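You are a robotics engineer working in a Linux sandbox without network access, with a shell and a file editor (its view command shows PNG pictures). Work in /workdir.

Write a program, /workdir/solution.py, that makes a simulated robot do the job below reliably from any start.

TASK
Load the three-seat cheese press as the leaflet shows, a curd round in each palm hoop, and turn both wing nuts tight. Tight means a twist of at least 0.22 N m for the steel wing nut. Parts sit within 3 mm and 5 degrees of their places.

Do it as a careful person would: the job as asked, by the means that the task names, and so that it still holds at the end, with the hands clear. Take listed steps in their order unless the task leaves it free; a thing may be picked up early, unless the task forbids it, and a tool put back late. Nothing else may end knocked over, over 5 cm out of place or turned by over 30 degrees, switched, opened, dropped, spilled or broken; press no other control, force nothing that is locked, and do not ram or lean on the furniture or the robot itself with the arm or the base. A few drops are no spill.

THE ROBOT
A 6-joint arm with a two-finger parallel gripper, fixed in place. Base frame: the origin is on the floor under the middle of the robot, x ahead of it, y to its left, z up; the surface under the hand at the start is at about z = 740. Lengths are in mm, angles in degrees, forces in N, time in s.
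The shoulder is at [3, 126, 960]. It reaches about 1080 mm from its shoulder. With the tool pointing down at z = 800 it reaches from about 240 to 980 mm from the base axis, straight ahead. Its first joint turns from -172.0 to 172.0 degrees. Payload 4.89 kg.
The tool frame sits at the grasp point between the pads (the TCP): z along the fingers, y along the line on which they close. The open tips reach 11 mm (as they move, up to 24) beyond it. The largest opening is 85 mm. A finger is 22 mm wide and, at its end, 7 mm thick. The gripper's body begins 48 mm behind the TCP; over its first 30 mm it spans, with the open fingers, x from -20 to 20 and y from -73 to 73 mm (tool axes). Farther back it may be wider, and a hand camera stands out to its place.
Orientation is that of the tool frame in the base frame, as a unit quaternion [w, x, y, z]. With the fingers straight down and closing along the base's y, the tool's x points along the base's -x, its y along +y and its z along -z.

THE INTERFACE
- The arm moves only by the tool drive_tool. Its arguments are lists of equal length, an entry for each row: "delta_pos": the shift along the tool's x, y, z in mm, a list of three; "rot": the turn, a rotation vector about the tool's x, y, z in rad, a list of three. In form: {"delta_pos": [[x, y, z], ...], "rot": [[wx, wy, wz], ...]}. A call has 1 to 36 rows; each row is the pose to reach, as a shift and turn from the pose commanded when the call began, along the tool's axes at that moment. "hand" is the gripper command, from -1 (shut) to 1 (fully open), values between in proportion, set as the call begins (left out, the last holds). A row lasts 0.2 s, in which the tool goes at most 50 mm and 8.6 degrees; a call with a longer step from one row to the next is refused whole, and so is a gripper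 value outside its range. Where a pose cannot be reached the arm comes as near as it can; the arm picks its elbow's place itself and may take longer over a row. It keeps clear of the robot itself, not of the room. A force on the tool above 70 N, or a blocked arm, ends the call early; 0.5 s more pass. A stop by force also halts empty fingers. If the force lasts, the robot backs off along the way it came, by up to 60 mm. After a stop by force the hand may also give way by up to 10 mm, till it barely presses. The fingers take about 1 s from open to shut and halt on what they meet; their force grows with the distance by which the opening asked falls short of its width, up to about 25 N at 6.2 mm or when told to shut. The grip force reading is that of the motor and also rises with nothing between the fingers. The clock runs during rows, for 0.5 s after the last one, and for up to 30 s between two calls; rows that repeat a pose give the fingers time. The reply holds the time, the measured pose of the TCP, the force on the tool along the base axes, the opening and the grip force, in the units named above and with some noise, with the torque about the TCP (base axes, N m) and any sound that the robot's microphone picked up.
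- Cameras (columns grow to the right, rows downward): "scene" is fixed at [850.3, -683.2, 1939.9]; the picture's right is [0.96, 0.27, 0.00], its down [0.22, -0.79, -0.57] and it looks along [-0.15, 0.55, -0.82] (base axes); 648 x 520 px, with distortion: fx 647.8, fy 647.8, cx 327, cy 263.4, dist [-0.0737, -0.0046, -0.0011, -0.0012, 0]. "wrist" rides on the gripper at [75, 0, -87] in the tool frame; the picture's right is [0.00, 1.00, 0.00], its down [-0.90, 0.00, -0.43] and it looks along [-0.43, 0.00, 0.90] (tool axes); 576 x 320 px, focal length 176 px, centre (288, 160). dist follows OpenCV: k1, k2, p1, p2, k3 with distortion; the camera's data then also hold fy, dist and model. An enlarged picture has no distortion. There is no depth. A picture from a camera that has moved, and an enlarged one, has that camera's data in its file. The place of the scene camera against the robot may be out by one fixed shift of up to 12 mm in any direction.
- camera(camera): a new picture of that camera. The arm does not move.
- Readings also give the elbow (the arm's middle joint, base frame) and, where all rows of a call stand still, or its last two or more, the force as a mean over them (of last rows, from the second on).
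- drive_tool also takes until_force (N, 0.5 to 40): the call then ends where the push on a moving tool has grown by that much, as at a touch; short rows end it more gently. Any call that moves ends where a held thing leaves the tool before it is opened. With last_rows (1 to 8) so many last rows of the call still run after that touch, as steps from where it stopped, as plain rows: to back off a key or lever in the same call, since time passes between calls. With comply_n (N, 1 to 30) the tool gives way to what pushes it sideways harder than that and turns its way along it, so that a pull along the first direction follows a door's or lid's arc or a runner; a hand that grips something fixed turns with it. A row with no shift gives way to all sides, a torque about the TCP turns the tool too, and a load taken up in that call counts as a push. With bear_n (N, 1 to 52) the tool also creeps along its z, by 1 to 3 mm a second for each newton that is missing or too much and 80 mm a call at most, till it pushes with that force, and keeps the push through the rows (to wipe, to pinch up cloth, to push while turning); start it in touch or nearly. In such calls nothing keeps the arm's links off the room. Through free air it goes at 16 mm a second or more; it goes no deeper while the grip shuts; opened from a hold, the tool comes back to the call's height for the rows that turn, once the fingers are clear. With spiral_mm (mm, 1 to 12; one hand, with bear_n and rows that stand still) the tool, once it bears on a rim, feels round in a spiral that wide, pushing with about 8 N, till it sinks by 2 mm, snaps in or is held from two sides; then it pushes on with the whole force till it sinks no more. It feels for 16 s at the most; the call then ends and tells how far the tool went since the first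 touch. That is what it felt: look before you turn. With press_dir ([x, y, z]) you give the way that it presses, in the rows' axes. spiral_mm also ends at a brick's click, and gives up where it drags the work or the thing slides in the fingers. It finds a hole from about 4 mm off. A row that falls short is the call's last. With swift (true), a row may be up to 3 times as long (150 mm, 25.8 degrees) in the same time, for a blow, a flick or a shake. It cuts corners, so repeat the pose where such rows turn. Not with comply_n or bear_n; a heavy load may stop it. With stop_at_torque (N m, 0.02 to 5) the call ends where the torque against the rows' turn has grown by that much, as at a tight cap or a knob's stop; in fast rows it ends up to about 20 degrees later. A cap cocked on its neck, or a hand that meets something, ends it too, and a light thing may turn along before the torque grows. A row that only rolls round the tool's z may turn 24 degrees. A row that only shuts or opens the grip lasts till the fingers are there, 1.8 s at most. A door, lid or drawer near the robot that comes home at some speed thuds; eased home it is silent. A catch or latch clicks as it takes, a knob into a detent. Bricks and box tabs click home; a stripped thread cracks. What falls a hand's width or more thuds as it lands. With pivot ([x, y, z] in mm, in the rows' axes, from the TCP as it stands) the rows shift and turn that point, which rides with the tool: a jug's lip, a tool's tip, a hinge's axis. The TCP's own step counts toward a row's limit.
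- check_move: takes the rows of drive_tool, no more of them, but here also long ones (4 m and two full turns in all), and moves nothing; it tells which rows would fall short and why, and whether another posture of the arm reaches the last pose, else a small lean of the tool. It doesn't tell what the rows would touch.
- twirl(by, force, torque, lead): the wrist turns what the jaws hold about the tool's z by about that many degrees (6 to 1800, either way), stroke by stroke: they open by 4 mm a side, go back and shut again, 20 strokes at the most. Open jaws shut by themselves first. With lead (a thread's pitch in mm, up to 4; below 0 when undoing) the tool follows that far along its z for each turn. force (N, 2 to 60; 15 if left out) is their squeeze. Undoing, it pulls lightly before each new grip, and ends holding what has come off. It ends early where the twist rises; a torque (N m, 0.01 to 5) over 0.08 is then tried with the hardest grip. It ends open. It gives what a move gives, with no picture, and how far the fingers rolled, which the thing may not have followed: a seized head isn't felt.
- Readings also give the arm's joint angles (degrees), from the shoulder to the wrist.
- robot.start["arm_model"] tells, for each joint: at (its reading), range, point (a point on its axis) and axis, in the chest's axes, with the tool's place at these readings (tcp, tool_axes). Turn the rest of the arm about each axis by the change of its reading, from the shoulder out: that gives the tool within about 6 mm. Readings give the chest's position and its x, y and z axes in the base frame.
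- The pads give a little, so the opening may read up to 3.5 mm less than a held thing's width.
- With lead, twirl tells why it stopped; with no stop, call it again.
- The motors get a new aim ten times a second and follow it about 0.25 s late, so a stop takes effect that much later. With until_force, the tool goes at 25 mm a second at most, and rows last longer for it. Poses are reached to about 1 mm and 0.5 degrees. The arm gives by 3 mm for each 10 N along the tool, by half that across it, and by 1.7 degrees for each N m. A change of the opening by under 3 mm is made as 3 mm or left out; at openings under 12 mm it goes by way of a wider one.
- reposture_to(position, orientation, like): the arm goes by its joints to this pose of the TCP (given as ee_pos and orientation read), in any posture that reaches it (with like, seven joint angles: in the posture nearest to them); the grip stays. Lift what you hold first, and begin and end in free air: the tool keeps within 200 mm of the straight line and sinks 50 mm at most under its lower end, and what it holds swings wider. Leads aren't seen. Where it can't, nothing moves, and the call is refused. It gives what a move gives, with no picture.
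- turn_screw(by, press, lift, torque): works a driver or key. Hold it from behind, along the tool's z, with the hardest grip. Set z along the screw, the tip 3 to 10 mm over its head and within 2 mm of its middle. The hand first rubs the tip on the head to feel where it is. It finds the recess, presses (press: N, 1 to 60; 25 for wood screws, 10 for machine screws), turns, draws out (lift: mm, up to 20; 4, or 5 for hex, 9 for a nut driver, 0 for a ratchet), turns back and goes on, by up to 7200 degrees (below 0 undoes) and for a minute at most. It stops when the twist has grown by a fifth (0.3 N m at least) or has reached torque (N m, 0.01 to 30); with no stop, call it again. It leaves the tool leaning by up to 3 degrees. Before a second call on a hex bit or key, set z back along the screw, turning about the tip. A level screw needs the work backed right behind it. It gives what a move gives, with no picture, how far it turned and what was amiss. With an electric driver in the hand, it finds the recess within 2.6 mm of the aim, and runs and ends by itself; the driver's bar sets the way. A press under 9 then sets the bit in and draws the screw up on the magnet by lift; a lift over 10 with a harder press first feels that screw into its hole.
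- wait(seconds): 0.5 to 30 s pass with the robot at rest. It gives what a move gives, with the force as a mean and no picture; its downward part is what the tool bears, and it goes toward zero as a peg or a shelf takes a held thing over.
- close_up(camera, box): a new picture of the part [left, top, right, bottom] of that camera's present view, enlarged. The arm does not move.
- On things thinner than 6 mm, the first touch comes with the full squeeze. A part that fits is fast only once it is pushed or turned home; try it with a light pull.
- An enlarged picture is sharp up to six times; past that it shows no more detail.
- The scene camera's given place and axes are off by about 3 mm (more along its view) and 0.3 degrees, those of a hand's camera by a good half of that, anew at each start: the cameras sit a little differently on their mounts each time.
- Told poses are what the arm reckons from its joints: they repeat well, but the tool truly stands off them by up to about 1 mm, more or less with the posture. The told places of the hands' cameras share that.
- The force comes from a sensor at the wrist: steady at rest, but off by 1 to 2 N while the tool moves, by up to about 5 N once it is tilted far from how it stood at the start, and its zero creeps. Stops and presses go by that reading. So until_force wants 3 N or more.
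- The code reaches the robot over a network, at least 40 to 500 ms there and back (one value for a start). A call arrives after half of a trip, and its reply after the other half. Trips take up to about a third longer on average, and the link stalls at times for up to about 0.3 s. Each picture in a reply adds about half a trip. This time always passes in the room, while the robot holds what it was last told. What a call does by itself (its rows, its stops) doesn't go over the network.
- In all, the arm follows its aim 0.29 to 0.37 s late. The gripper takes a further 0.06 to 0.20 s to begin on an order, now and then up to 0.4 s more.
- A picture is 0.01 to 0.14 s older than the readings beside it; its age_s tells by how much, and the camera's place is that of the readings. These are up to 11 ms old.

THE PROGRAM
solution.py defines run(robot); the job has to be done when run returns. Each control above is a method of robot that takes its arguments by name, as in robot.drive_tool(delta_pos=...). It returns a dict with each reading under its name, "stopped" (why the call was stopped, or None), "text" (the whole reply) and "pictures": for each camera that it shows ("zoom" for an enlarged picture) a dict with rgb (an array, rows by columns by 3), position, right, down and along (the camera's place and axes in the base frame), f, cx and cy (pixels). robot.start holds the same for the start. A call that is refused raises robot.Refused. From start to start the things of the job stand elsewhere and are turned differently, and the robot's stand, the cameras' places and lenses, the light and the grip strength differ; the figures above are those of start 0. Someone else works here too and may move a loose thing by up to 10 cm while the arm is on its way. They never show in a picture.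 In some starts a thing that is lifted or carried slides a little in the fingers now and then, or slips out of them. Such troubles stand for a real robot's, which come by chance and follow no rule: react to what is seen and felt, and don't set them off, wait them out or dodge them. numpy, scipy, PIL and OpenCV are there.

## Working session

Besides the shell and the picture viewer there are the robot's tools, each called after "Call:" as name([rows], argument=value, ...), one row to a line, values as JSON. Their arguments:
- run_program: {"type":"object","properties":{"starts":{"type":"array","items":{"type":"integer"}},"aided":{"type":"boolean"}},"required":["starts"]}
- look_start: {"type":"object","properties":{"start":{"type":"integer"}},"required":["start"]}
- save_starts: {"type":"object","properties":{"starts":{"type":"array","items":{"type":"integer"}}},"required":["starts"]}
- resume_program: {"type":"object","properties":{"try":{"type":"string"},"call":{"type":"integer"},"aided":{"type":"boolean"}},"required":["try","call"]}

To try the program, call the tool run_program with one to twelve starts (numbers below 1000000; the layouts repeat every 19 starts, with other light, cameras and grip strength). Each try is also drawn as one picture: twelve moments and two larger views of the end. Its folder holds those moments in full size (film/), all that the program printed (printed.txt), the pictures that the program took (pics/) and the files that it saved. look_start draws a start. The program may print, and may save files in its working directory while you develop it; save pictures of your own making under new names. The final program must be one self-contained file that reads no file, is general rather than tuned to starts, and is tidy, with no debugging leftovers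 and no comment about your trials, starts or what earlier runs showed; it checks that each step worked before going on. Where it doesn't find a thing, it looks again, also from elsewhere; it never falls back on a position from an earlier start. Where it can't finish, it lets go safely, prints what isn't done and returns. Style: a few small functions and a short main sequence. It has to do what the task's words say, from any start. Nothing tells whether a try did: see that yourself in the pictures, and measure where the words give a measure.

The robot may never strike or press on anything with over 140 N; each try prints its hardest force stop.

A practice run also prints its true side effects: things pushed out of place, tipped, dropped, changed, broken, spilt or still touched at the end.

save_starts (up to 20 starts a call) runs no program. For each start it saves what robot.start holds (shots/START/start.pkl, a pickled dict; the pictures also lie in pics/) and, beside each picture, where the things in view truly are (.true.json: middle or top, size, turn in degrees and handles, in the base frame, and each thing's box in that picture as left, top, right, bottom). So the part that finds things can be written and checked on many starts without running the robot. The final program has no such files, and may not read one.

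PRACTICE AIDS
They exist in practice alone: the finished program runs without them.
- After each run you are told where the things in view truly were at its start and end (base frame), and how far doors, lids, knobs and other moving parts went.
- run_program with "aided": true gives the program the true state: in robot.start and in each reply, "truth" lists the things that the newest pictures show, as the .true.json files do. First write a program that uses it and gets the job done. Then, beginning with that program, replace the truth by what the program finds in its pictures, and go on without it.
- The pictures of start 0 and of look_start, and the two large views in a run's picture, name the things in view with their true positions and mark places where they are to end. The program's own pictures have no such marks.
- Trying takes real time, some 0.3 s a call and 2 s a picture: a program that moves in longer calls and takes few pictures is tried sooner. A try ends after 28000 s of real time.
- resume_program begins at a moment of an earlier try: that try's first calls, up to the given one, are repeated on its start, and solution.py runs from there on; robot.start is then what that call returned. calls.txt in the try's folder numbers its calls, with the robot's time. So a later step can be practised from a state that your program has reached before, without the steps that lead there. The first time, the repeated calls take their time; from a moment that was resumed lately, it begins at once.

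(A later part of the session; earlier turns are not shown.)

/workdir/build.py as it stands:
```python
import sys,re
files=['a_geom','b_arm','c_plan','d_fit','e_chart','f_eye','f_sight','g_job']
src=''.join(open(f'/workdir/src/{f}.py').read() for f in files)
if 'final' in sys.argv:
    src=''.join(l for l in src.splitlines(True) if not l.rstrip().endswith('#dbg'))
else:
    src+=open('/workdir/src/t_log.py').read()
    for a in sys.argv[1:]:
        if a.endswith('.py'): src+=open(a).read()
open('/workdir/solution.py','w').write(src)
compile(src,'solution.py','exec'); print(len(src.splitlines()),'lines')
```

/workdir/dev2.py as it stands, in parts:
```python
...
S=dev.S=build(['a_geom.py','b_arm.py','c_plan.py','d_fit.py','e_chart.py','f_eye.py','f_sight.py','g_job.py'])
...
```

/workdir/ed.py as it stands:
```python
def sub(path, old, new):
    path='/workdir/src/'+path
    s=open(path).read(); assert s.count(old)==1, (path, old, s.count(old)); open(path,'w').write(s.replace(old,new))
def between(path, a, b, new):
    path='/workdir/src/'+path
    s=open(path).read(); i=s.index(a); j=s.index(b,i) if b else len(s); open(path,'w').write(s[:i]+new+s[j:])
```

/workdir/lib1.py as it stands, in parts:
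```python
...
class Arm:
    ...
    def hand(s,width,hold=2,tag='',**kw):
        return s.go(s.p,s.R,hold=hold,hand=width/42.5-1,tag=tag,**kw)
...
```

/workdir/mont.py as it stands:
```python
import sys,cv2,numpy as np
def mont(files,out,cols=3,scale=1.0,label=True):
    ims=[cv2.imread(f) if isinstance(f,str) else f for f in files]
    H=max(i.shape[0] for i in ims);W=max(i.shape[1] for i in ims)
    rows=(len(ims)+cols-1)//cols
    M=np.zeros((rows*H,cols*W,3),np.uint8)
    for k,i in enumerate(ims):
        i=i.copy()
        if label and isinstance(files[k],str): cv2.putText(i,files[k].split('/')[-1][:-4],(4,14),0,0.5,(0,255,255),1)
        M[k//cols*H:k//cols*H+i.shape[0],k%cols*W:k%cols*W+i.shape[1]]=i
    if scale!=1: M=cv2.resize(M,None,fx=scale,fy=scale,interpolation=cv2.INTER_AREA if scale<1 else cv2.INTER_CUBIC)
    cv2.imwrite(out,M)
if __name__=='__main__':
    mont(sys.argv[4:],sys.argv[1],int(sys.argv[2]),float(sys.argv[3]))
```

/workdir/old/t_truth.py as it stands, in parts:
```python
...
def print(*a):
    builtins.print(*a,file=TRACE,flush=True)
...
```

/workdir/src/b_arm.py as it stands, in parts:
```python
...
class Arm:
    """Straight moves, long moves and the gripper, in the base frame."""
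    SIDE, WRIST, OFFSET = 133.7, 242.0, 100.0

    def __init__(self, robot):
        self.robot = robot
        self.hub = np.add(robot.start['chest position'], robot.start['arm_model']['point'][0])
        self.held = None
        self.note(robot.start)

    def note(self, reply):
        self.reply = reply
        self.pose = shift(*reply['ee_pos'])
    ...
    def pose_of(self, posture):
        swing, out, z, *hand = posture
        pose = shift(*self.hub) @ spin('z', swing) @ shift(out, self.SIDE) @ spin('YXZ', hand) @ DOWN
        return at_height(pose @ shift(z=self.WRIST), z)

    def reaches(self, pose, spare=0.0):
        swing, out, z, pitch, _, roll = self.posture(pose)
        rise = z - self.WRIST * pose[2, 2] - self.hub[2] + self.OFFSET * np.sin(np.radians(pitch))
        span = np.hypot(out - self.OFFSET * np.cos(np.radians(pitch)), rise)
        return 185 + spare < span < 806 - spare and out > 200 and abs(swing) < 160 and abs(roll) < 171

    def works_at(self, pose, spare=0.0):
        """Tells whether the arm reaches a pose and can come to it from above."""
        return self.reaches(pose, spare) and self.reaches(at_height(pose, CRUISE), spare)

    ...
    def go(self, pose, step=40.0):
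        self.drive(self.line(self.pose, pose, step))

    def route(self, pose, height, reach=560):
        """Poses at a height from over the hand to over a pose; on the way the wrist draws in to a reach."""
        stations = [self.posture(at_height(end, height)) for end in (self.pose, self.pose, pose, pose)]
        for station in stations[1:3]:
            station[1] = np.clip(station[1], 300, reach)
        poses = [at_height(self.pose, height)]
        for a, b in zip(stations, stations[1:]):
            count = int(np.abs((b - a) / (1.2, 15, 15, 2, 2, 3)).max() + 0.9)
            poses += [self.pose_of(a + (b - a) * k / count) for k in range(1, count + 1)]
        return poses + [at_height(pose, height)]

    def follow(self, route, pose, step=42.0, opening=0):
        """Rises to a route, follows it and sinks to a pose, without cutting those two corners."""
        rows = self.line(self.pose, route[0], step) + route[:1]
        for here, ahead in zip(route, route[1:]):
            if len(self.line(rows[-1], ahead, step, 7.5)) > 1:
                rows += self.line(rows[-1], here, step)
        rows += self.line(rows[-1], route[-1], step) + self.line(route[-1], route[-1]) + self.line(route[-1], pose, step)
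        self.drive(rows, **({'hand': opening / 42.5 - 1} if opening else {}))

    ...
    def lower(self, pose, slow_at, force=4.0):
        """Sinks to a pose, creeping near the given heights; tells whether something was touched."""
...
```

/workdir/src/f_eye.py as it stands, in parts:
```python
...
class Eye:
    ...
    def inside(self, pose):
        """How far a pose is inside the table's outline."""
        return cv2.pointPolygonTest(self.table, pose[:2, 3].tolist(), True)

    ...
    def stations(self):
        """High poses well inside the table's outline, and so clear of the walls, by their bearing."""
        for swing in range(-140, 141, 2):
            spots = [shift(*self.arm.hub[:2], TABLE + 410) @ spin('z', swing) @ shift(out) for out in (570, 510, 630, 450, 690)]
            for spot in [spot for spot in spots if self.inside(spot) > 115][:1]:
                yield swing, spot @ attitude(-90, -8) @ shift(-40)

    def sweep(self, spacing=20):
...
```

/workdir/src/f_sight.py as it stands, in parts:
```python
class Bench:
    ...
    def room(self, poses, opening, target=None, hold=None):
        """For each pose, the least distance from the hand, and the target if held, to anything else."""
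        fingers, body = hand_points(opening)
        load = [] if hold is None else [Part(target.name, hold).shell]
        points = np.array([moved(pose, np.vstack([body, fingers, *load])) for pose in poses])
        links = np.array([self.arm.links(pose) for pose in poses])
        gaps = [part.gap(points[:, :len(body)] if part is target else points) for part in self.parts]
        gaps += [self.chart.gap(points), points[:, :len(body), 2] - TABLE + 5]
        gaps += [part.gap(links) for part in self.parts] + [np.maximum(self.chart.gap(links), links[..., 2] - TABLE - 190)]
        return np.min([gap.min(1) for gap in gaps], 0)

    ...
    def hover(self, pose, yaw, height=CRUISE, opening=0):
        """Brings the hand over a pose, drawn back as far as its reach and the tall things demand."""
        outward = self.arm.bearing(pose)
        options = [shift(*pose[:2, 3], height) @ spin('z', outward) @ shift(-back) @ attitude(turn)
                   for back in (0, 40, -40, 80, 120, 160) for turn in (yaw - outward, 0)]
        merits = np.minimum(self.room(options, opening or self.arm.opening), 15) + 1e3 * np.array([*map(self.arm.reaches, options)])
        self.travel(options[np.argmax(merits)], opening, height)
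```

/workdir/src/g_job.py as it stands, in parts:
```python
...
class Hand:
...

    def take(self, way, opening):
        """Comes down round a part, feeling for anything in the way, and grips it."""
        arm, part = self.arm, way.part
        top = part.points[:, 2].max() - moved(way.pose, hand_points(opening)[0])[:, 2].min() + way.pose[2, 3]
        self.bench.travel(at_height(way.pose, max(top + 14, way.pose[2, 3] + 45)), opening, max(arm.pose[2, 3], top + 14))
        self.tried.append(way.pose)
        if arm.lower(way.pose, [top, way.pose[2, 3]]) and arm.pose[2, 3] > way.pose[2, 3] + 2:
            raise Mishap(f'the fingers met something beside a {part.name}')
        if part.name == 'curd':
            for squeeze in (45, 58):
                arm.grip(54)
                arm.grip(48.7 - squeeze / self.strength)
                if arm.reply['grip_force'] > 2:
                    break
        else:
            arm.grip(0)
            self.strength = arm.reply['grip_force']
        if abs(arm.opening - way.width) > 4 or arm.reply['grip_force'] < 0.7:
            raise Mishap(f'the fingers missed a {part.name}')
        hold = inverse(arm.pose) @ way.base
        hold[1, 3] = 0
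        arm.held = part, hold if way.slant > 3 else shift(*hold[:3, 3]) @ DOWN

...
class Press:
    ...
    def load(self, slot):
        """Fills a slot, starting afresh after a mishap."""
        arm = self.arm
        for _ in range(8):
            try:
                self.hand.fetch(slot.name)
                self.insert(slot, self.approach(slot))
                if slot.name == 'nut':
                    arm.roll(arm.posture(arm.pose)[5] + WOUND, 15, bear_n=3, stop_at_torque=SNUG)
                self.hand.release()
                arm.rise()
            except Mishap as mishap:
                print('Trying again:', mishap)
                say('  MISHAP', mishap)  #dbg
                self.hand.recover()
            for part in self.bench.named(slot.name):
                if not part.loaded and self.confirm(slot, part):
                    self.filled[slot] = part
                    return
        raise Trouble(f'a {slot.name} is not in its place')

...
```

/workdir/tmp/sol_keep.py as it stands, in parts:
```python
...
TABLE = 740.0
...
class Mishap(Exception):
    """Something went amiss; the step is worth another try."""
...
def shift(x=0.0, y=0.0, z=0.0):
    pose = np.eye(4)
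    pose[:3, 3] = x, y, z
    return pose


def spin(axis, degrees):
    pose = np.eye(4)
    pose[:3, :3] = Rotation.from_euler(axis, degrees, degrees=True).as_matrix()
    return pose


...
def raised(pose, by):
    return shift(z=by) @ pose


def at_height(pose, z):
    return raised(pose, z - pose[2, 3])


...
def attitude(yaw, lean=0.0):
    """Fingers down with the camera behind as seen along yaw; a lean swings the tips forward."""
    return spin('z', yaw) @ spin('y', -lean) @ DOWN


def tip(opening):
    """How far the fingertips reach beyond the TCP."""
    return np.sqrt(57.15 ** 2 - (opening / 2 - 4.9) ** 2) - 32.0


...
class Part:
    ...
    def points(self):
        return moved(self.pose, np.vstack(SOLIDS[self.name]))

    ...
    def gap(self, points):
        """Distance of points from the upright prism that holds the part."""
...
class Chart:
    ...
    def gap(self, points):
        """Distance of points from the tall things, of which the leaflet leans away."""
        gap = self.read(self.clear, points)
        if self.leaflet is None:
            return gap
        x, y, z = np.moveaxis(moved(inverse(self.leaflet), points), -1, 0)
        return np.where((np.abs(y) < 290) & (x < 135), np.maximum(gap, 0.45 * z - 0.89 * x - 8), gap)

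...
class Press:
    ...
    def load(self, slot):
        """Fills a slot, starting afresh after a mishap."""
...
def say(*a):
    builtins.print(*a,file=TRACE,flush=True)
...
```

Call:
run_program(starts=[8,7], aided=true)

```text
start 8: the program ran to its end; ended at 21 s after 198 calls; force stops 0; side effects: none; picture: runs/028_start8/film.png
truly, at the start (base frame, mm): three-seat press bed middle [235.0, 518.0, 805.0], turned 0.0 degrees; plaited palm hoop middle [556.0, 459.0, 762.0], turned 5.0 degrees; fresh curd round middle [20.0, 572.0, 755.0], turned 79.0 degrees; beech follower middle [539.0, 581.0, 758.0], turned -93.0 degrees; plaited palm hoop middle [333.0, 681.0, 762.0], turned -96.0 degrees; fresh curd round middle [12.0, 267.0, 755.0], turned 66.0 degrees; beech follower middle [768.0, 600.0, 758.0], turned -99.0 degrees; plaited palm hoop middle [663.0, 617.0, 762.0], turned 82.0 degrees; fresh curd round middle [46.0, 788.0, 755.0], turned -17.0 degrees; beech follower middle [738.0, 493.0, 758.0], turned -19.0 degrees; dark press beam middle [250.0, 605.0, 750.0], turned 0.0 degrees; brass collar middle [98.0, 324.0, 746.0], turned 127.0 degrees; brass collar middle [344.0, 414.0, 746.0], turned -33.0 degrees; steel wing nut middle [-212.0, 363.0, 747.0], turned 173.0 degrees; steel wing nut middle [12.0, 391.0, 747.0], turned -175.0 degrees
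truly, at the end (base frame, mm): three-seat press bed middle [235.0, 518.0, 805.0], turned 0.0 degrees; plaited palm hoop middle [556.0, 459.0, 762.0], turned 5.0 degrees; fresh curd round middle [20.0, 572.0, 755.0], turned 79.0 degrees; beech follower middle [539.0, 581.0, 758.0], turned -93.0 degrees; plaited palm hoop middle [333.0, 681.0, 762.0], turned -96.0 degrees; fresh curd round middle [12.0, 267.0, 755.0], turned 66.0 degrees; beech follower middle [768.0, 600.0, 758.0], turned -99.0 degrees; plaited palm hoop middle [663.0, 617.0, 762.0], turned 82.0 degrees; fresh curd round middle [46.0, 788.0, 755.0], turned -17.0 degrees; beech follower middle [738.0, 493.0, 758.0], turned -19.0 degrees; dark press beam middle [250.0, 605.0, 750.0], turned 0.0 degrees; brass collar middle [98.0, 324.0, 746.0], turned 127.0 degrees; brass collar middle [344.0, 414.0, 746.0], turned -33.0 degrees; steel wing nut middle [-212.0, 363.0, 747.0], turned 173.0 degrees; steel wing nut middle [12.0, 391.0, 747.0], turned -175.0 degrees

start 7: the program ran to its end; ended at 46 s after 198 calls; force stops 0; side effects: none; picture: runs/028_start7/film.png
truly, at the start (base frame, mm): three-seat press bed middle [514.0, -328.0, 805.0], turned -89.0 degrees; plaited palm hoop middle [325.0, -369.0, 762.0], turned 128.0 degrees; fresh curd round middle [493.0, -30.0, 765.0], turned -149.0 degrees; beech follower middle [361.0, -699.0, 758.0], turned 66.0 degrees; plaited palm hoop middle [636.0, -592.0, 762.0], turned 151.0 degrees; fresh curd round middle [691.0, -95.0, 755.0], turned -6.0 degrees; beech follower middle [565.0, -832.0, 758.0], turned -178.0 degrees; plaited palm hoop middle [532.0, -604.0, 762.0], turned 146.0 degrees; fresh curd round middle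 [293.0, -42.0, 755.0], turned -94.0 degrees; beech follower middle [583.0, -746.0, 758.0], turned -137.0 degrees; dark press beam middle [660.0, -363.0, 750.0], turned -82.0 degrees; brass collar middle [407.0, -340.0, 746.0], turned 80.0 degrees; brass collar middle [360.0, -94.0, 746.0], turned 161.0 degrees; steel wing nut middle [357.0, -28.0, 747.0], turned -82.0 degrees; steel wing nut middle [608.0, -16.0, 747.0], turned 135.0 degrees; press leaflet middle [829.0, -370.0, 873.0], turned -91.0 degrees
truly, at the end (base frame, mm): three-seat press bed middle [514.0, -328.0, 805.0], turned -89.0 degrees; plaited palm hoop middle [325.0, -369.0, 762.0], turned 128.0 degrees; fresh curd round middle [493.0, -30.0, 765.0], turned -149.0 degrees; beech follower middle [361.0, -699.0, 758.0], turned 66.0 degrees; plaited palm hoop middle [636.0, -592.0, 762.0], turned 151.0 degrees; fresh curd round middle [691.0, -95.0, 755.0], turned -6.0 degrees; beech follower middle [565.0, -832.0, 758.0], turned -178.0 degrees; plaited palm hoop middle [532.0, -604.0, 762.0], turned 146.0 degrees; fresh curd round middle [293.0, -42.0, 755.0], turned -94.0 degrees; beech follower middle [583.0, -746.0, 758.0], turned -137.0 degrees; dark press beam middle [660.0, -363.0, 750.0], turned -82.0 degrees; brass collar middle [407.0, -340.0, 746.0], turned 80.0 degrees; brass collar middle [360.0, -94.0, 746.0], turned 161.0 degrees; steel wing nut middle [357.0, -28.0, 747.0], turned -82.0 degrees; steel wing nut middle [608.0, -16.0, 747.0], turned 135.0 degrees; press leaflet middle [829.0, -370.0, 873.0], turned -91.0 degrees
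```

```bash
cd /workdir && cat > t20.py <<'E'
import pickle,numpy as np
def joints(out,z,pitch):
    # wrist centre height
    wz=z+242*np.cos(np.radians(pitch))-960
    rise=wz+100*np.sin(np.radians(pitch)); o=out-100*np.cos(np.radians(pitch))
    span=np.hypot(o,rise)
    a=np.degrees(np.arctan2(rise,o))+np.degrees(np.arccos(np.clip((425**2+span**2-392.2**2)/(2*425*span),-1,1)))
    return 90-a, span
if __name__=='__main__':
  print(joints(np.hypot(385.4-60,204.4)**2*0+np.sqrt((385.4-60)**2+204.4**2-133.7**2),1000.2,0))
  for s in (8,7):
    R=pickle.load(open(f'runs/028_start{s}/res.pkl','rb'))
    keys=sorted({(r[0],r[1]) for r in R}); sw=sorted({r[2] for r in R})
    print('      ',' '.join(f'{a:4d}' for a in sw))
    for k in keys:
        print(f'{k[0]:3d} {k[1]:4d}'[:8],' '.join(f"{(r[3] or 0):4d}" for r in R if (r[0],r[1])==k))
    if s==8:
      for k in keys:
        print(f'{k[0]:3d} {k[1]:4d}'[:8],' '.join(f"{joints(r[3]+7,k[1],k[0])[0]:4.0f}" if r[3] else '   .' for r in R if (r[0],r[1])==k))
    print({r[4] for r in R})
E
python t20.py
```

```text
(np.float64(-15.054532433814785), np.float64(383.89221965875197))
       -120 -105  -90  -75  -60  -45  -30  -15    0   10   20   30   40   50   60   70   80   90  100  110  120  130
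-30  800  600  228  228  228  228  228  228  228  228  228  228  228  228  228  228  228  228  228  228  228  228  600
-30  945  600    0    0    0    0    0    0    0    0    0    0  183  228  243  243  243  273  288  303  333  363  600
  0  760  600  228  228  228  228  228  228  228  228  228  228  228  228  228  228  228  228  228  228  228  228  600
  0  850  600  168  168  168  168  168  168  168  168  168  168  183  228  243  243  258  273  288  303  333  363  600
  0  945  600    0    0    0    0    0    0    0    0    0    0  243  303  318  318  318  348  363  393  408  438  600
  0 1050  600    0    0    0    0    0    0    0    0    0    0  258  333  348  363  363  378  408  423  453  483  600
  0 1150  600    0    0    0    0    0    0    0    0    0    0  258  348  363  363  363  393  408  438  468  498  600
 30  800  600  333  348  228  228  228  228  228  228  243  273  243  228  228  228  228  243  258  273  303  333  600
 30  945  600  198  198  198  198  198  198  198  198  198  198  228  303  318  318  318  333  363  378  408  438  600
-30  800   42   23   23   23   23   23   23   23   23   23   23   23   23   23   23   23   23   23   23   23   23   42
-30  945   28    .    .    .    .    .    .    .    .    .    .  -32  -21  -18  -18  -18  -12  -10   -7   -3    1   28
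  0  760   37    6    6    6    6    6    6    6    6    6    6    6    6    6    6    6    6    6    6    6    6   37
  0  850   28  -38  -38  -38  -38  -38  -38  -38  -38  -38  -38  -33  -21  -18  -18  -15  -12  -10   -7   -3    1   28
  0  945   21    .    .    .    .    .    .    .    .    .    .  -31  -19  -17  -17  -17  -12  -10   -5   -3    1   21
  0 1050   17    .    .    .    .    .    .    .    .    .    .  -32  -20  -18  -16  -16  -13   -9   -7   -3    1   17
  0 1150   16    .    .    .    .    .    .    .    .    .    .  -31  -19  -17  -17  -17  -12  -10   -6   -2    2   16
 30  800   32    4    6  -11  -11  -11  -11  -11  -11   -8   -4   -8  -11  -11  -11  -11   -8   -6   -4    1    4   32
 30  945   22  -38  -38  -38  -38  -38  -38  -38  -38  -38  -38  -32  -19  -16  -16  -16  -14   -9   -7   -3    1   22
{'every row is in reach', "the arm would meet the robot's body"}
       -120 -105  -90  -75  -60  -45  -30  -15    0   10   20   30   40   50   60   70   80   90  100  110  120  130
-30  800  600  228  228  228  228  228  228  228  228  228  228  228  228  228  228  228  228  228  228  228  228  600
-30  945  600    0    0    0    0    0    0    0    0    0    0  183  228  243  243  243  273  288  303  333  363  600
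  0  760  600  228  228  228  228  228  228  228  228  228  228  228  228  228  228  228  228  228  228  228  228  600
  0  850  600  183  168  168  168  168  168  168  168  168  168  183  228  243  243  243  273  288  303  333  363  600
  0  945  600    0    0    0    0    0    0    0    0    0    0  243  303  318  318  318  348  363  378  408  438  600
  0 1050  600    0    0    0    0    0    0    0    0    0    0  258  333  348  363  363  378  393  423  453  483  600
  0 1150  600    0    0    0    0    0    0    0    0    0    0  258  348  363  363  363  393  408  438  468  498  600
 30  800  600  333  348  228  228  228  228  228  228  243  273  243  228  228  228  228  243  258  273  303  333  600
 30  945  600  198  198  198  198  198  198  198  198  198  198  228  303  318  318  318  333  348  378  408  438  600
{'every row is in reach', "the arm would meet the robot's body"}
```

```bash
cd /workdir && cat > t21.py <<'E'
import pickle,numpy as np,cv2
from mont import mont
ims=[]
for s in (8,18,7,5,0,16):
    st=pickle.load(open(f'shots/{s}/start.pkl','rb')); p=st['pictures']['scene']
    R=np.array([p['right'],p['down'],p['along']]); im=p['rgb'][:,:,::-1].copy()
    def pr(P):
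        q=(np.array(P,float)-p['position'])@R.T
        uv,_=cv2.projectPoints(q,np.zeros(3),np.zeros(3),np.array([[p['f'],0,p['cx']],[0,p.get('fy',p['f']),p['cy']],[0,0,1]]),np.array(p.get('dist',[0]*5),float))
        return uv[:,0]
    for x in range(-200,201,100):
        cv2.polylines(im,[np.int32(pr([(x,y,798) for y in range(-200,201,50)]))],False,(0,255,255) if x else (0,0,255),1)
        cv2.polylines(im,[np.int32(pr([(y,x,798) for y in range(-200,201,50)]))],False,(0,255,255) if x else (0,255,0),1)
    ims.append(im)
mont(ims,'tmp/m.png',3,1.0)
E
python t21.py
```

```text
(no output)
```

View /workdir/tmp/m.png

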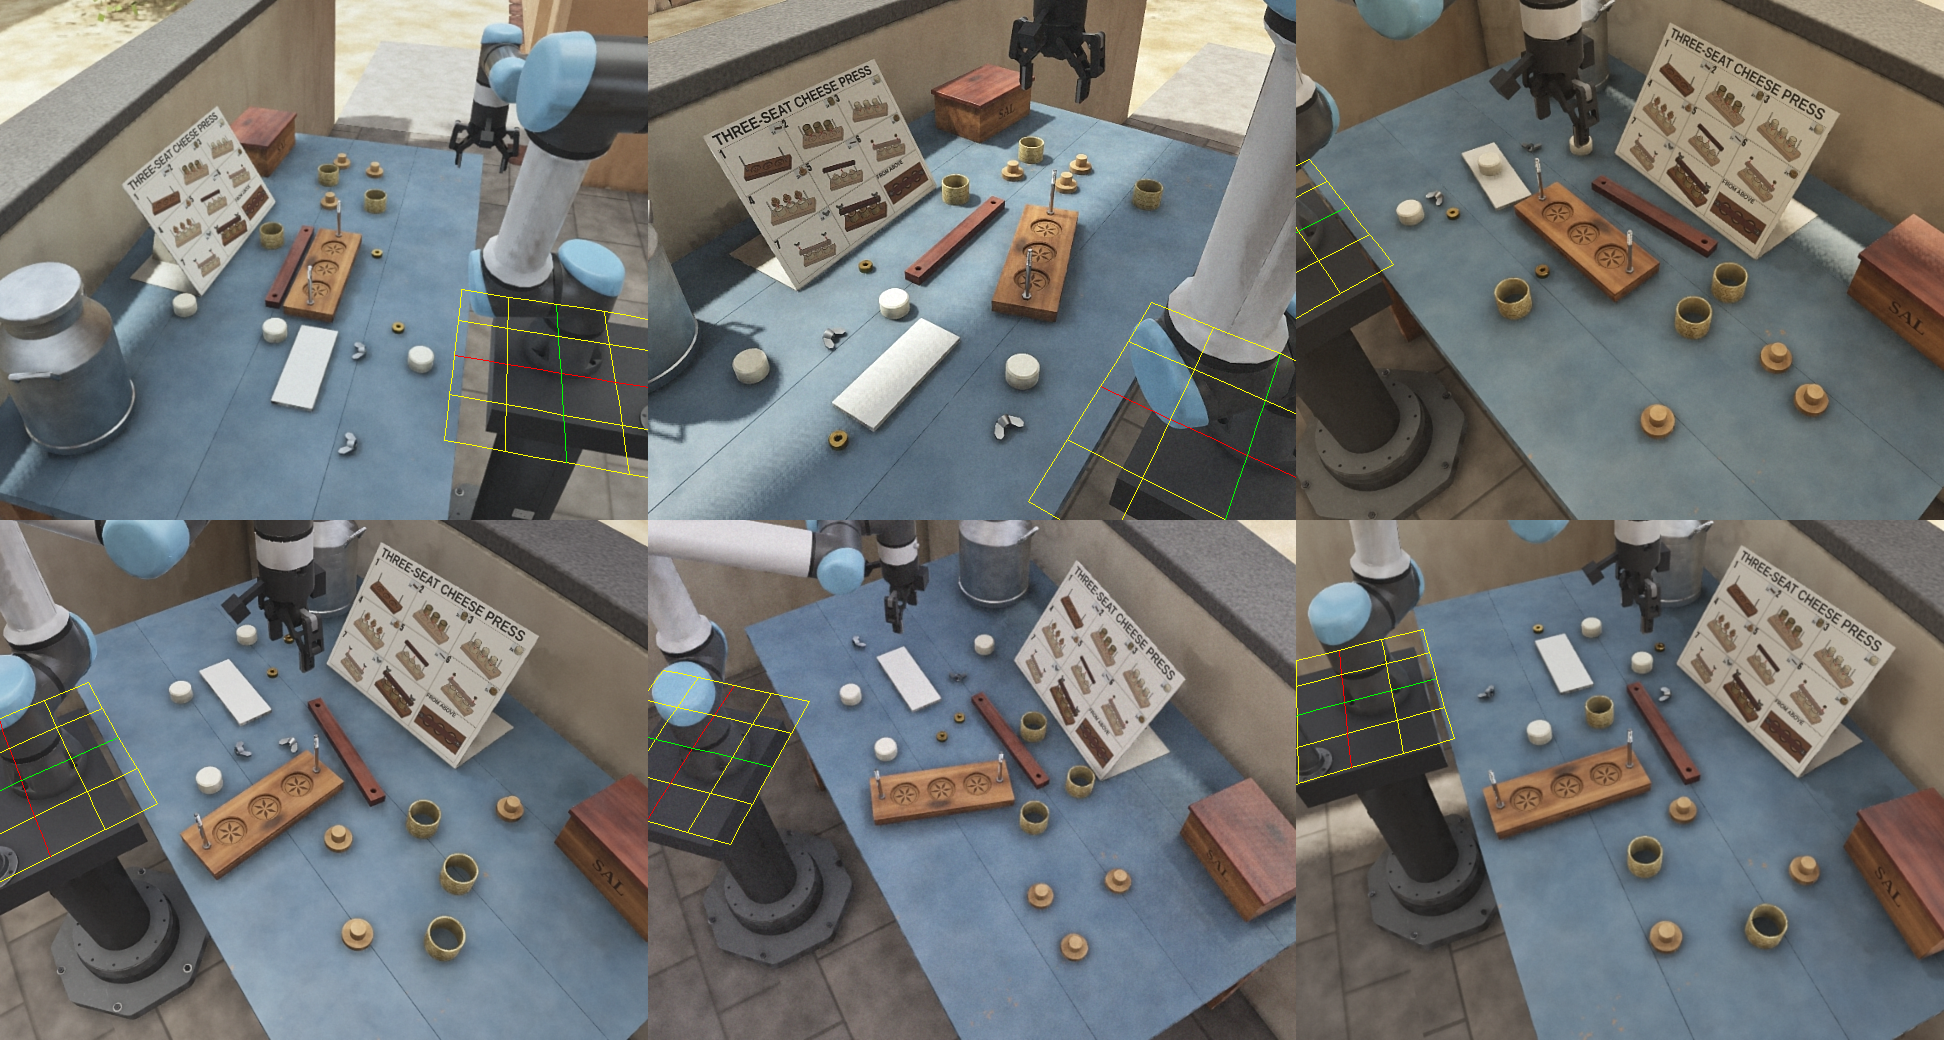

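```bash
cd /workdir && cat src/e_chart.py ed.py dev2.py
```

```text
def odds(part, others):
    """A weight for a pose: less for an unusual tilt, and for one that floats or sinks into something."""
    tilt, points = tilt_of(part.pose), part.points
    gap = min((other.gap(points).min() for other in others if apart(other.pose, part.pose) < 350), default=99)
    borne = points[:, 2].min() < TABLE + 3 or gap < 3
    leaning = min(abs(tilt - rest) for rest in (0, 90, 103, 120, 180)) > 0.01
    weight = (0.85 if gap < 5 else 0.7) if leaning else 1.0 if round(tilt) in (0, part.kind.tilts[0]) else 0.9
    return weight * (1.0 if borne and gap > -5 else 0.6)


def ranked(name, results, others=None):
    """Scores and poses, best first; with the other parts given, weighted by their odds."""
    if others is not None:
        results = [(score * odds(Part(name, pose), others), pose) for score, pose in results]
    return sorted(results, key=lambda result: -result[0])


def recognise(views, name, poses, reach, others=()):
    """The best of the poses after sliding and fitting, as score and pose."""
    fitted = []
    for _, pose in ranked(name, match(views, name, poses, reach), others)[:4]:
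        turn = 10 if KINDS[name].half[0] or 1 < tilt_of(pose) < 179 else 0
        fitted.append(fit(views, name, pose, (5, 5, 0, 0, 0, turn)))
        if len(fitted) < 4 and name not in ('bed', 'board'):
            fitted.append(fit(views, name, pose, (5, 5, 5, 8, 8, turn), (4, 3, 2, 1.2)))
    return ranked(name, match(views, name, fitted, 0, 1.2), others)[0]


class Chart:
    """The table from above, pieced together from the nearest views."""
    CELL = 3.0

    def __init__(self, views):
        self.views, self.eye = views, views[0].eye
        spots = np.array([view.told[:2, 3] for view in views])
        self.low = spots.min(0) - 620
        self.cells = self.grid(*(np.arange(low, high, self.CELL) for low, high in zip(self.low, spots.max(0) + 620)))
        image = weights = 0.0
        for view, spot in zip(views, spots):
            pixels = view.project(self.cells)
            weight = (view.sample(view.open, pixels) > 0.99) * np.exp(-np.square((self.cells[..., :2] - spot) / 100).sum(2))
            image, weights = image + view.sample(view.image, pixels) * weight[..., None], weights + weight
        self.seen = weights > 0
        image = np.float32(image / np.maximum(weights, 1e-300)[..., None])
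        if self.eye.ground is None:
            blue = (image[..., 1] - image[..., 0])[self.seen]
            self.eye.ground = np.median(image[self.seen][blue > 0.5 * np.percentile(blue, 90)], 0)
        self.colours = cv2.GaussianBlur(image, (0, 0), 0.7) - self.eye.ground
        self.warm = self.colours[..., 0] - self.colours[..., 1]

    @staticmethod
    def grid(xs, ys):
        return np.stack(np.meshgrid(xs, ys, [TABLE + 12], indexing='ij'), -1)[:, :, 0]

    def cover(self, outlines, margin):
        """The cells within a margin of convex outlines."""
        mask = np.ones(self.seen.shape, np.uint8)
        mask[0, 0] = 0
        for outline in outlines:
            corners = np.int32((outline[:, :2] - self.low) / self.CELL + 0.5)
            cv2.fillConvexPoly(mask, cv2.convexHull(corners[:, ::-1].copy()), 0)
        return self.depth(mask) <= margin

    def mark_bounds(self, parts):
        """Notes each cell's distance from the end of the bare table, and from what stands on it or behind it."""
        rims = cv2.morphologyEx(self.colours[..., 2], cv2.MORPH_TOPHAT, disc(3))
        other = ((self.warm > 0.17) | (rims > 0.15) | ~self.seen) & ~self.cover([part.points for part in parts], 12)
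        labels, _ = ndimage.label(other, np.ones((3, 3)))
        long = [k for k, (rows, columns) in enumerate(ndimage.find_objects(labels), 1)
                if np.hypot(rows.stop - rows.start, columns.stop - columns.start) * self.CELL > 110]
        table, hub = self.eye.table[:, 0], self.eye.arm.hub[:2]
        other = np.isin(labels, long)
        behind = self.cover([hub + np.vstack([1.6 * (table - hub), 12 * (table - hub)])], 0)
        behind &= np.linalg.norm(self.cells[..., :2] - hub, axis=2) > 420
        tall, top = other & behind, self.cover([table], 0)
        self.bare, self.clear = self.depth(top & ~other), self.depth(~tall) - np.minimum(self.depth(tall), 30)
        self.leaflet = self.foot(tall & top & self.seen)

    def depth(self, mask):
        return cv2.distanceTransform(np.uint8(mask), cv2.DIST_L2, 5) * self.CELL

    def foot(self, mask):
        """The pose of the leaflet's foot, a straight edge of the largest thing in the mask; None if there is no such edge."""
        labels, count = ndimage.label(cv2.morphologyEx(np.uint8(mask), cv2.MORPH_OPEN, disc(8)))
        if not count:
            return None
        cells = self.cells[labels == np.bincount(labels[labels > 0]).argmax()]
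        yaws = heading(cells.mean(0) - self.eye.arm.hub) + np.arange(-45, 46)
        depths = cells @ np.array([spin('z', yaw)[:3, 0] for yaw in yaws]).T
        fronts = depths < depths.min(0) + 3 * self.CELL
        best = fronts.sum(0).argmax()
        edge = cells[fronts[:, best]]
        return shift(*edge.mean(0)[:2], TABLE) @ spin('z', yaws[best]) if 250 < len(edge) < 450 else None

    def read(self, layer, points):
        cells = np.int32(np.clip((points[..., :2] - self.low) / self.CELL, 0, np.array(layer.shape) - 1))
        return layer[cells[..., 0], cells[..., 1]]

    def gap(self, points):
        """Distance of points from the tall things, of which the leaflet leans away."""
        gap = self.read(self.clear, points)
        if self.leaflet is None:
            return gap
        x, y, z = np.moveaxis(moved(inverse(self.leaflet), points), -1, 0)
        return np.where((np.abs(y) < 290) & (x < 135), np.maximum(gap, 0.45 * z - 0.89 * x - 8), gap)

    def peaks(self, name, parts):
        """Likely places of a part beside the known ones, each with its yaw."""
        kind = KINDS[name]
        heat = likeness(self.colours, name)
        if name == 'nut':
            light = np.uint8(np.clip(self.colours[..., 2] * 60 + 128, 0, 255))
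            heat = np.minimum(cv2.absdiff(light, cv2.medianBlur(light, 15)), 24) * np.clip(self.warm, 0.02, 0.2)
        free = self.seen & ~self.cover([part.points for part in parts], 0 if kind.half[1] else 5)
        free &= self.cover([self.eye.table[:, 0]], 0)
        if not kind.half[1]:
            free &= cv2.dilate(cv2.erode(np.uint8((self.warm > 0.15) & free), disc(15)), disc(18)) == 0
        span = np.arange(-(size := (kind.half[0] + kind.round + 20) // self.CELL), size + 1) * self.CELL
        responses = []
        for yaw in range(0, 180, 4) if kind.half[1] else (0,):
            local = np.abs(moved(spin('z', -yaw), self.grid(span, span)))[..., :2]
            out = (local - kind.half).max(2) if kind.half[1] else np.linalg.norm(local, axis=2) - kind.round - kind.half[0] / 2
            inner, outer = out < 0, (out > 5) & (out < 15)
            responses.append(cv2.filter2D(np.float32(heat * free), -1, np.float32(inner / inner.sum() - 0.7 * outer / outer.sum())))
        best, yaws = np.max(responses, 0), 4 * np.argmax(responses, 0)
        tops = np.argwhere((best == ndimage.maximum_filter(best, 25 if kind.half[1] else 9)) & (best > 0.02) & free)
        tops = tops[np.argsort(-best[tuple(tops.T)])[:16 if name == 'nut' else kind.count + 5]]
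        return [(self.cells[i, j], yaws[i, j]) for i, j in tops if self.facing(self.cells[i, j])]

    def facing(self, spot):
        """The nearest views that show a spot."""
        views = [view for view in self.views if view.sample(view.open, view.project(spot[None])).min() > 0.9]
        return sorted(views, key=lambda view: np.linalg.norm(view.told[:3, 3] - spot))[:3]


def disc(radius):
    return cv2.getStructuringElement(cv2.MORPH_ELLIPSE, (2 * radius + 1, 2 * radius + 1))
def sub(path, old, new):
    path='/workdir/src/'+path
    s=open(path).read(); assert s.count(old)==1, (path, old, s.count(old)); open(path,'w').write(s.replace(old,new))
def between(path, a, b, new):
    path='/workdir/src/'+path
    s=open(path).read(); i=s.index(a); j=s.index(b,i) if b else len(s); open(path,'w').write(s[:i]+new+s[j:])
from dev import *
import dev
S=dev.S=build(['a_geom.py','b_arm.py','c_plan.py','d_fit.py','e_chart.py','f_eye.py','f_sight.py','g_job.py'])
S.say=lambda *a:None
def ready2(r):
    L=load(r); ey=eye(); ey.error=L[-1]['error']; ey.ground=None; ey.arm.hub=np.array([60,0,960.]); ey.table=L[-1]['table']
    n=[i for i,e in enumerate(L) if e['tag']=='calib'][0]
    chart=S.Chart([view(e,ey) for e in L[:n]])
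    return L,ey,chart
```

```bash
cd /workdir && python - <<'E'
from ed import *
between('b_arm.py','    def reaches(self','    def works_at','''    def bounds(self, posture):
        """The least and the greatest wrist radius; on the left, the robot's body keeps the upper arm from leaning back."""
        swing, _, z, pitch, sway, _ = posture
        pitch, sway, back = np.radians([pitch, sway, np.interp(swing, (15, 36, 70, 120), (-50, -15, -14, 4))])
        rise = z - self.hub[2] + self.WRIST * np.cos(pitch) * np.cos(sway) + self.OFFSET * np.sin(pitch)
        near, far, forearm = np.sqrt(np.maximum(np.square([185, 806, 392]) - np.square([rise, rise, rise - 425 * np.cos(back)]), 0))
        offset = self.OFFSET * np.cos(pitch)
        return max(offset + near, offset + forearm + 425 * np.sin(back), 200), offset + far

    def reaches(self, pose, spare=0.0):
        swing, out, *_, roll = posture = self.posture(pose)
        least, most = self.bounds(posture)
        return least + spare < out < most - spare and -105 < swing < 120 and abs(roll) < 171

''')
between('b_arm.py','        poses = [at_height(self.pose, height)]','    def follow','''        postures = stations[:1]
        for a, b in zip(stations, stations[1:]):
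            count = int(np.abs((b - a) / (1.2, 15, 15, 2, 2, 3)).max() + 0.9)
            postures += [a + (b - a) * k / count for k in range(1, count + 1)]
        for posture in postures:
            posture[1] = max(posture[1], self.bounds(posture)[0] + 1)
        return [self.pose_of(posture) for posture in postures]

''')
sub('f_eye.py','''            spots = [shift(*self.arm.hub[:2], TABLE + 410) @ spin('z', swing) @ shift(out) for out in (570, 510, 630, 450, 690)]
            for spot in [spot for spot in spots if self.inside(spot) > 115][:1]:
                yield swing, spot @ attitude(-90, -8) @ shift(-40)
''','''            for out in (570, 510, 630, 450, 690):
                spot = shift(*self.arm.hub[:2], TABLE + 410) @ spin('z', swing) @ shift(out)
                pose = spot @ attitude(-90, -8) @ shift(-40)
                if self.inside(spot) > 115 and self.arm.reaches(pose):
                    yield swing, pose
                    break
''')
sub('f_sight.py','for back in (0, 40, -40, 80, 120, 160)','for back in (0, 40, -40, 80, -80, 120, -120, 160)')
sub('f_sight.py',"gaps += [self.chart.gap(points), points[:, :len(body), 2] - TABLE + 5]","gaps += [self.chart.gap(points), (points - self.arm.STAND).max(2), points[:, :len(body), 2] - TABLE + 5]")
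sub('b_arm.py',"    SIDE, WRIST, OFFSET = 133.7, 242.0, 100.0\n","    SIDE, WRIST, OFFSET = 133.7, 242.0, 100.0\n    STAND = (185.0, 150.0, 815.0)    # the stand's top corner at the front left\n")
sub('g_job.py','''            raise Mishap(f'the fingers met something beside a {part.name}')
''','''            raise Mishap(f'the fingers met something beside a {part.name}')
        if part.name == 'nut' and part.lying:
            self.skim(way, opening)
''')
sub('g_job.py','''    def take(self, way, opening):
''','''    def skim(self, way, opening):
        """Feels for the table, and sets the fingertips so that they just clear it as they close."""
        growth = (tip(opening) - tip(way.width)) * way.pose[2, 2]
        self.arm.lower(raised(way.pose, -growth - 5), way.pose[2, 3] - np.arange(0, 9, 3))
        say('  skim touched', round(self.arm.pose[2, 3] - way.pose[2, 3] + growth, 1))  #dbg
        self.arm.go(at_height(way.pose, self.arm.pose[2, 3] + growth + 0.3))

    def take(self, way, opening):
''')
sub('g_job.py','for _ in range(8):\n            try:\n                self.hand.fetch','for _ in range(10):\n            try:\n                self.hand.fetch')
E
python build.py && cat > t22.py <<'E'
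from dev2 import *
import pickle
a=S.Arm.__new__(S.Arm); a.hub=np.array([60,0,960.])
R=pickle.load(open('runs/028_start8/res.pkl','rb'))
keys=sorted({(r[0],r[1]) for r in R}); sw=sorted({r[2] for r in R})
print('        ',' '.join(f'{x:4d}' for x in sw))
for k in keys:
    print(f'{k[0]:3d} {k[1]:4d}',' '.join(f"{a.bounds([r[2],0,k[1],k[0],0,0])[0]-(r[3] or 0)-7:4.0f}" for r in R if (r[0],r[1])==k))
p=S.shift(500,200,800)@S.attitude(40,30); a.pose=p
print(np.abs(a.pose_of(a.posture(p))-p).max())
print(len(a.route(p,945)), [np.round(x[:3,3]) for x in a.route(p,945)])
E
python t22.py
```

```text
1386 lines
         -120 -105  -90  -75  -60  -45  -30  -15    0   10   20   30   40   50   60   70   80   90  100  110  120  130
-30  800 -335   37   37   37   37   37   37   37   37   37   37   37   37   37   37   37   37   37   37   37   37 -335
-30  945 -405  195  195  195  195  195  195  195  195  195  195   26   30   17   18   20   11   18   27   23   21 -216
  0  760 -327   45   45   45   45   45   45   45   45   45   45   45   45   45   45   45   45   45   45   45   45 -327
  0  850 -377   55   55   55   55   55   55   55   55   55   55   40   31   18   20    6   11   18   27   23   21 -216
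  0  945 -407  193  193  193  193  193  193  193  193  193  193   29   27   14   16   18   11   20   15   26   24 -138
  0 1050 -407  193  193  193  193  193  193  193  193  193  202   44   35   22    9   11   21   16   27   24   21  -96
  0 1150 -407  193  193  193  193  193  193  193  193  193  193   45   27   14   17   19   15   27   23   20   17  -85
 30  800 -364  -97 -112    8    8    8    8    8    8   -7  -37   -7    8    8    8    8   -7   -6    2   -2   -4 -271
 30  945 -407   -5   -5   -5   -5   -5   -5   -5   -5   -5   -5   38   22    9   11   13   21   16   26   23   20 -142
5.684341886080802e-14
1 [array([500., 200., 945.])]
```

```bash
cd /workdir && python - <<'E'
from ed import *
sub('b_arm.py','425 * np.sin(back), 200)','425 * np.sin(back), 215)')
E
python build.py
```

```text
1386 lines
```

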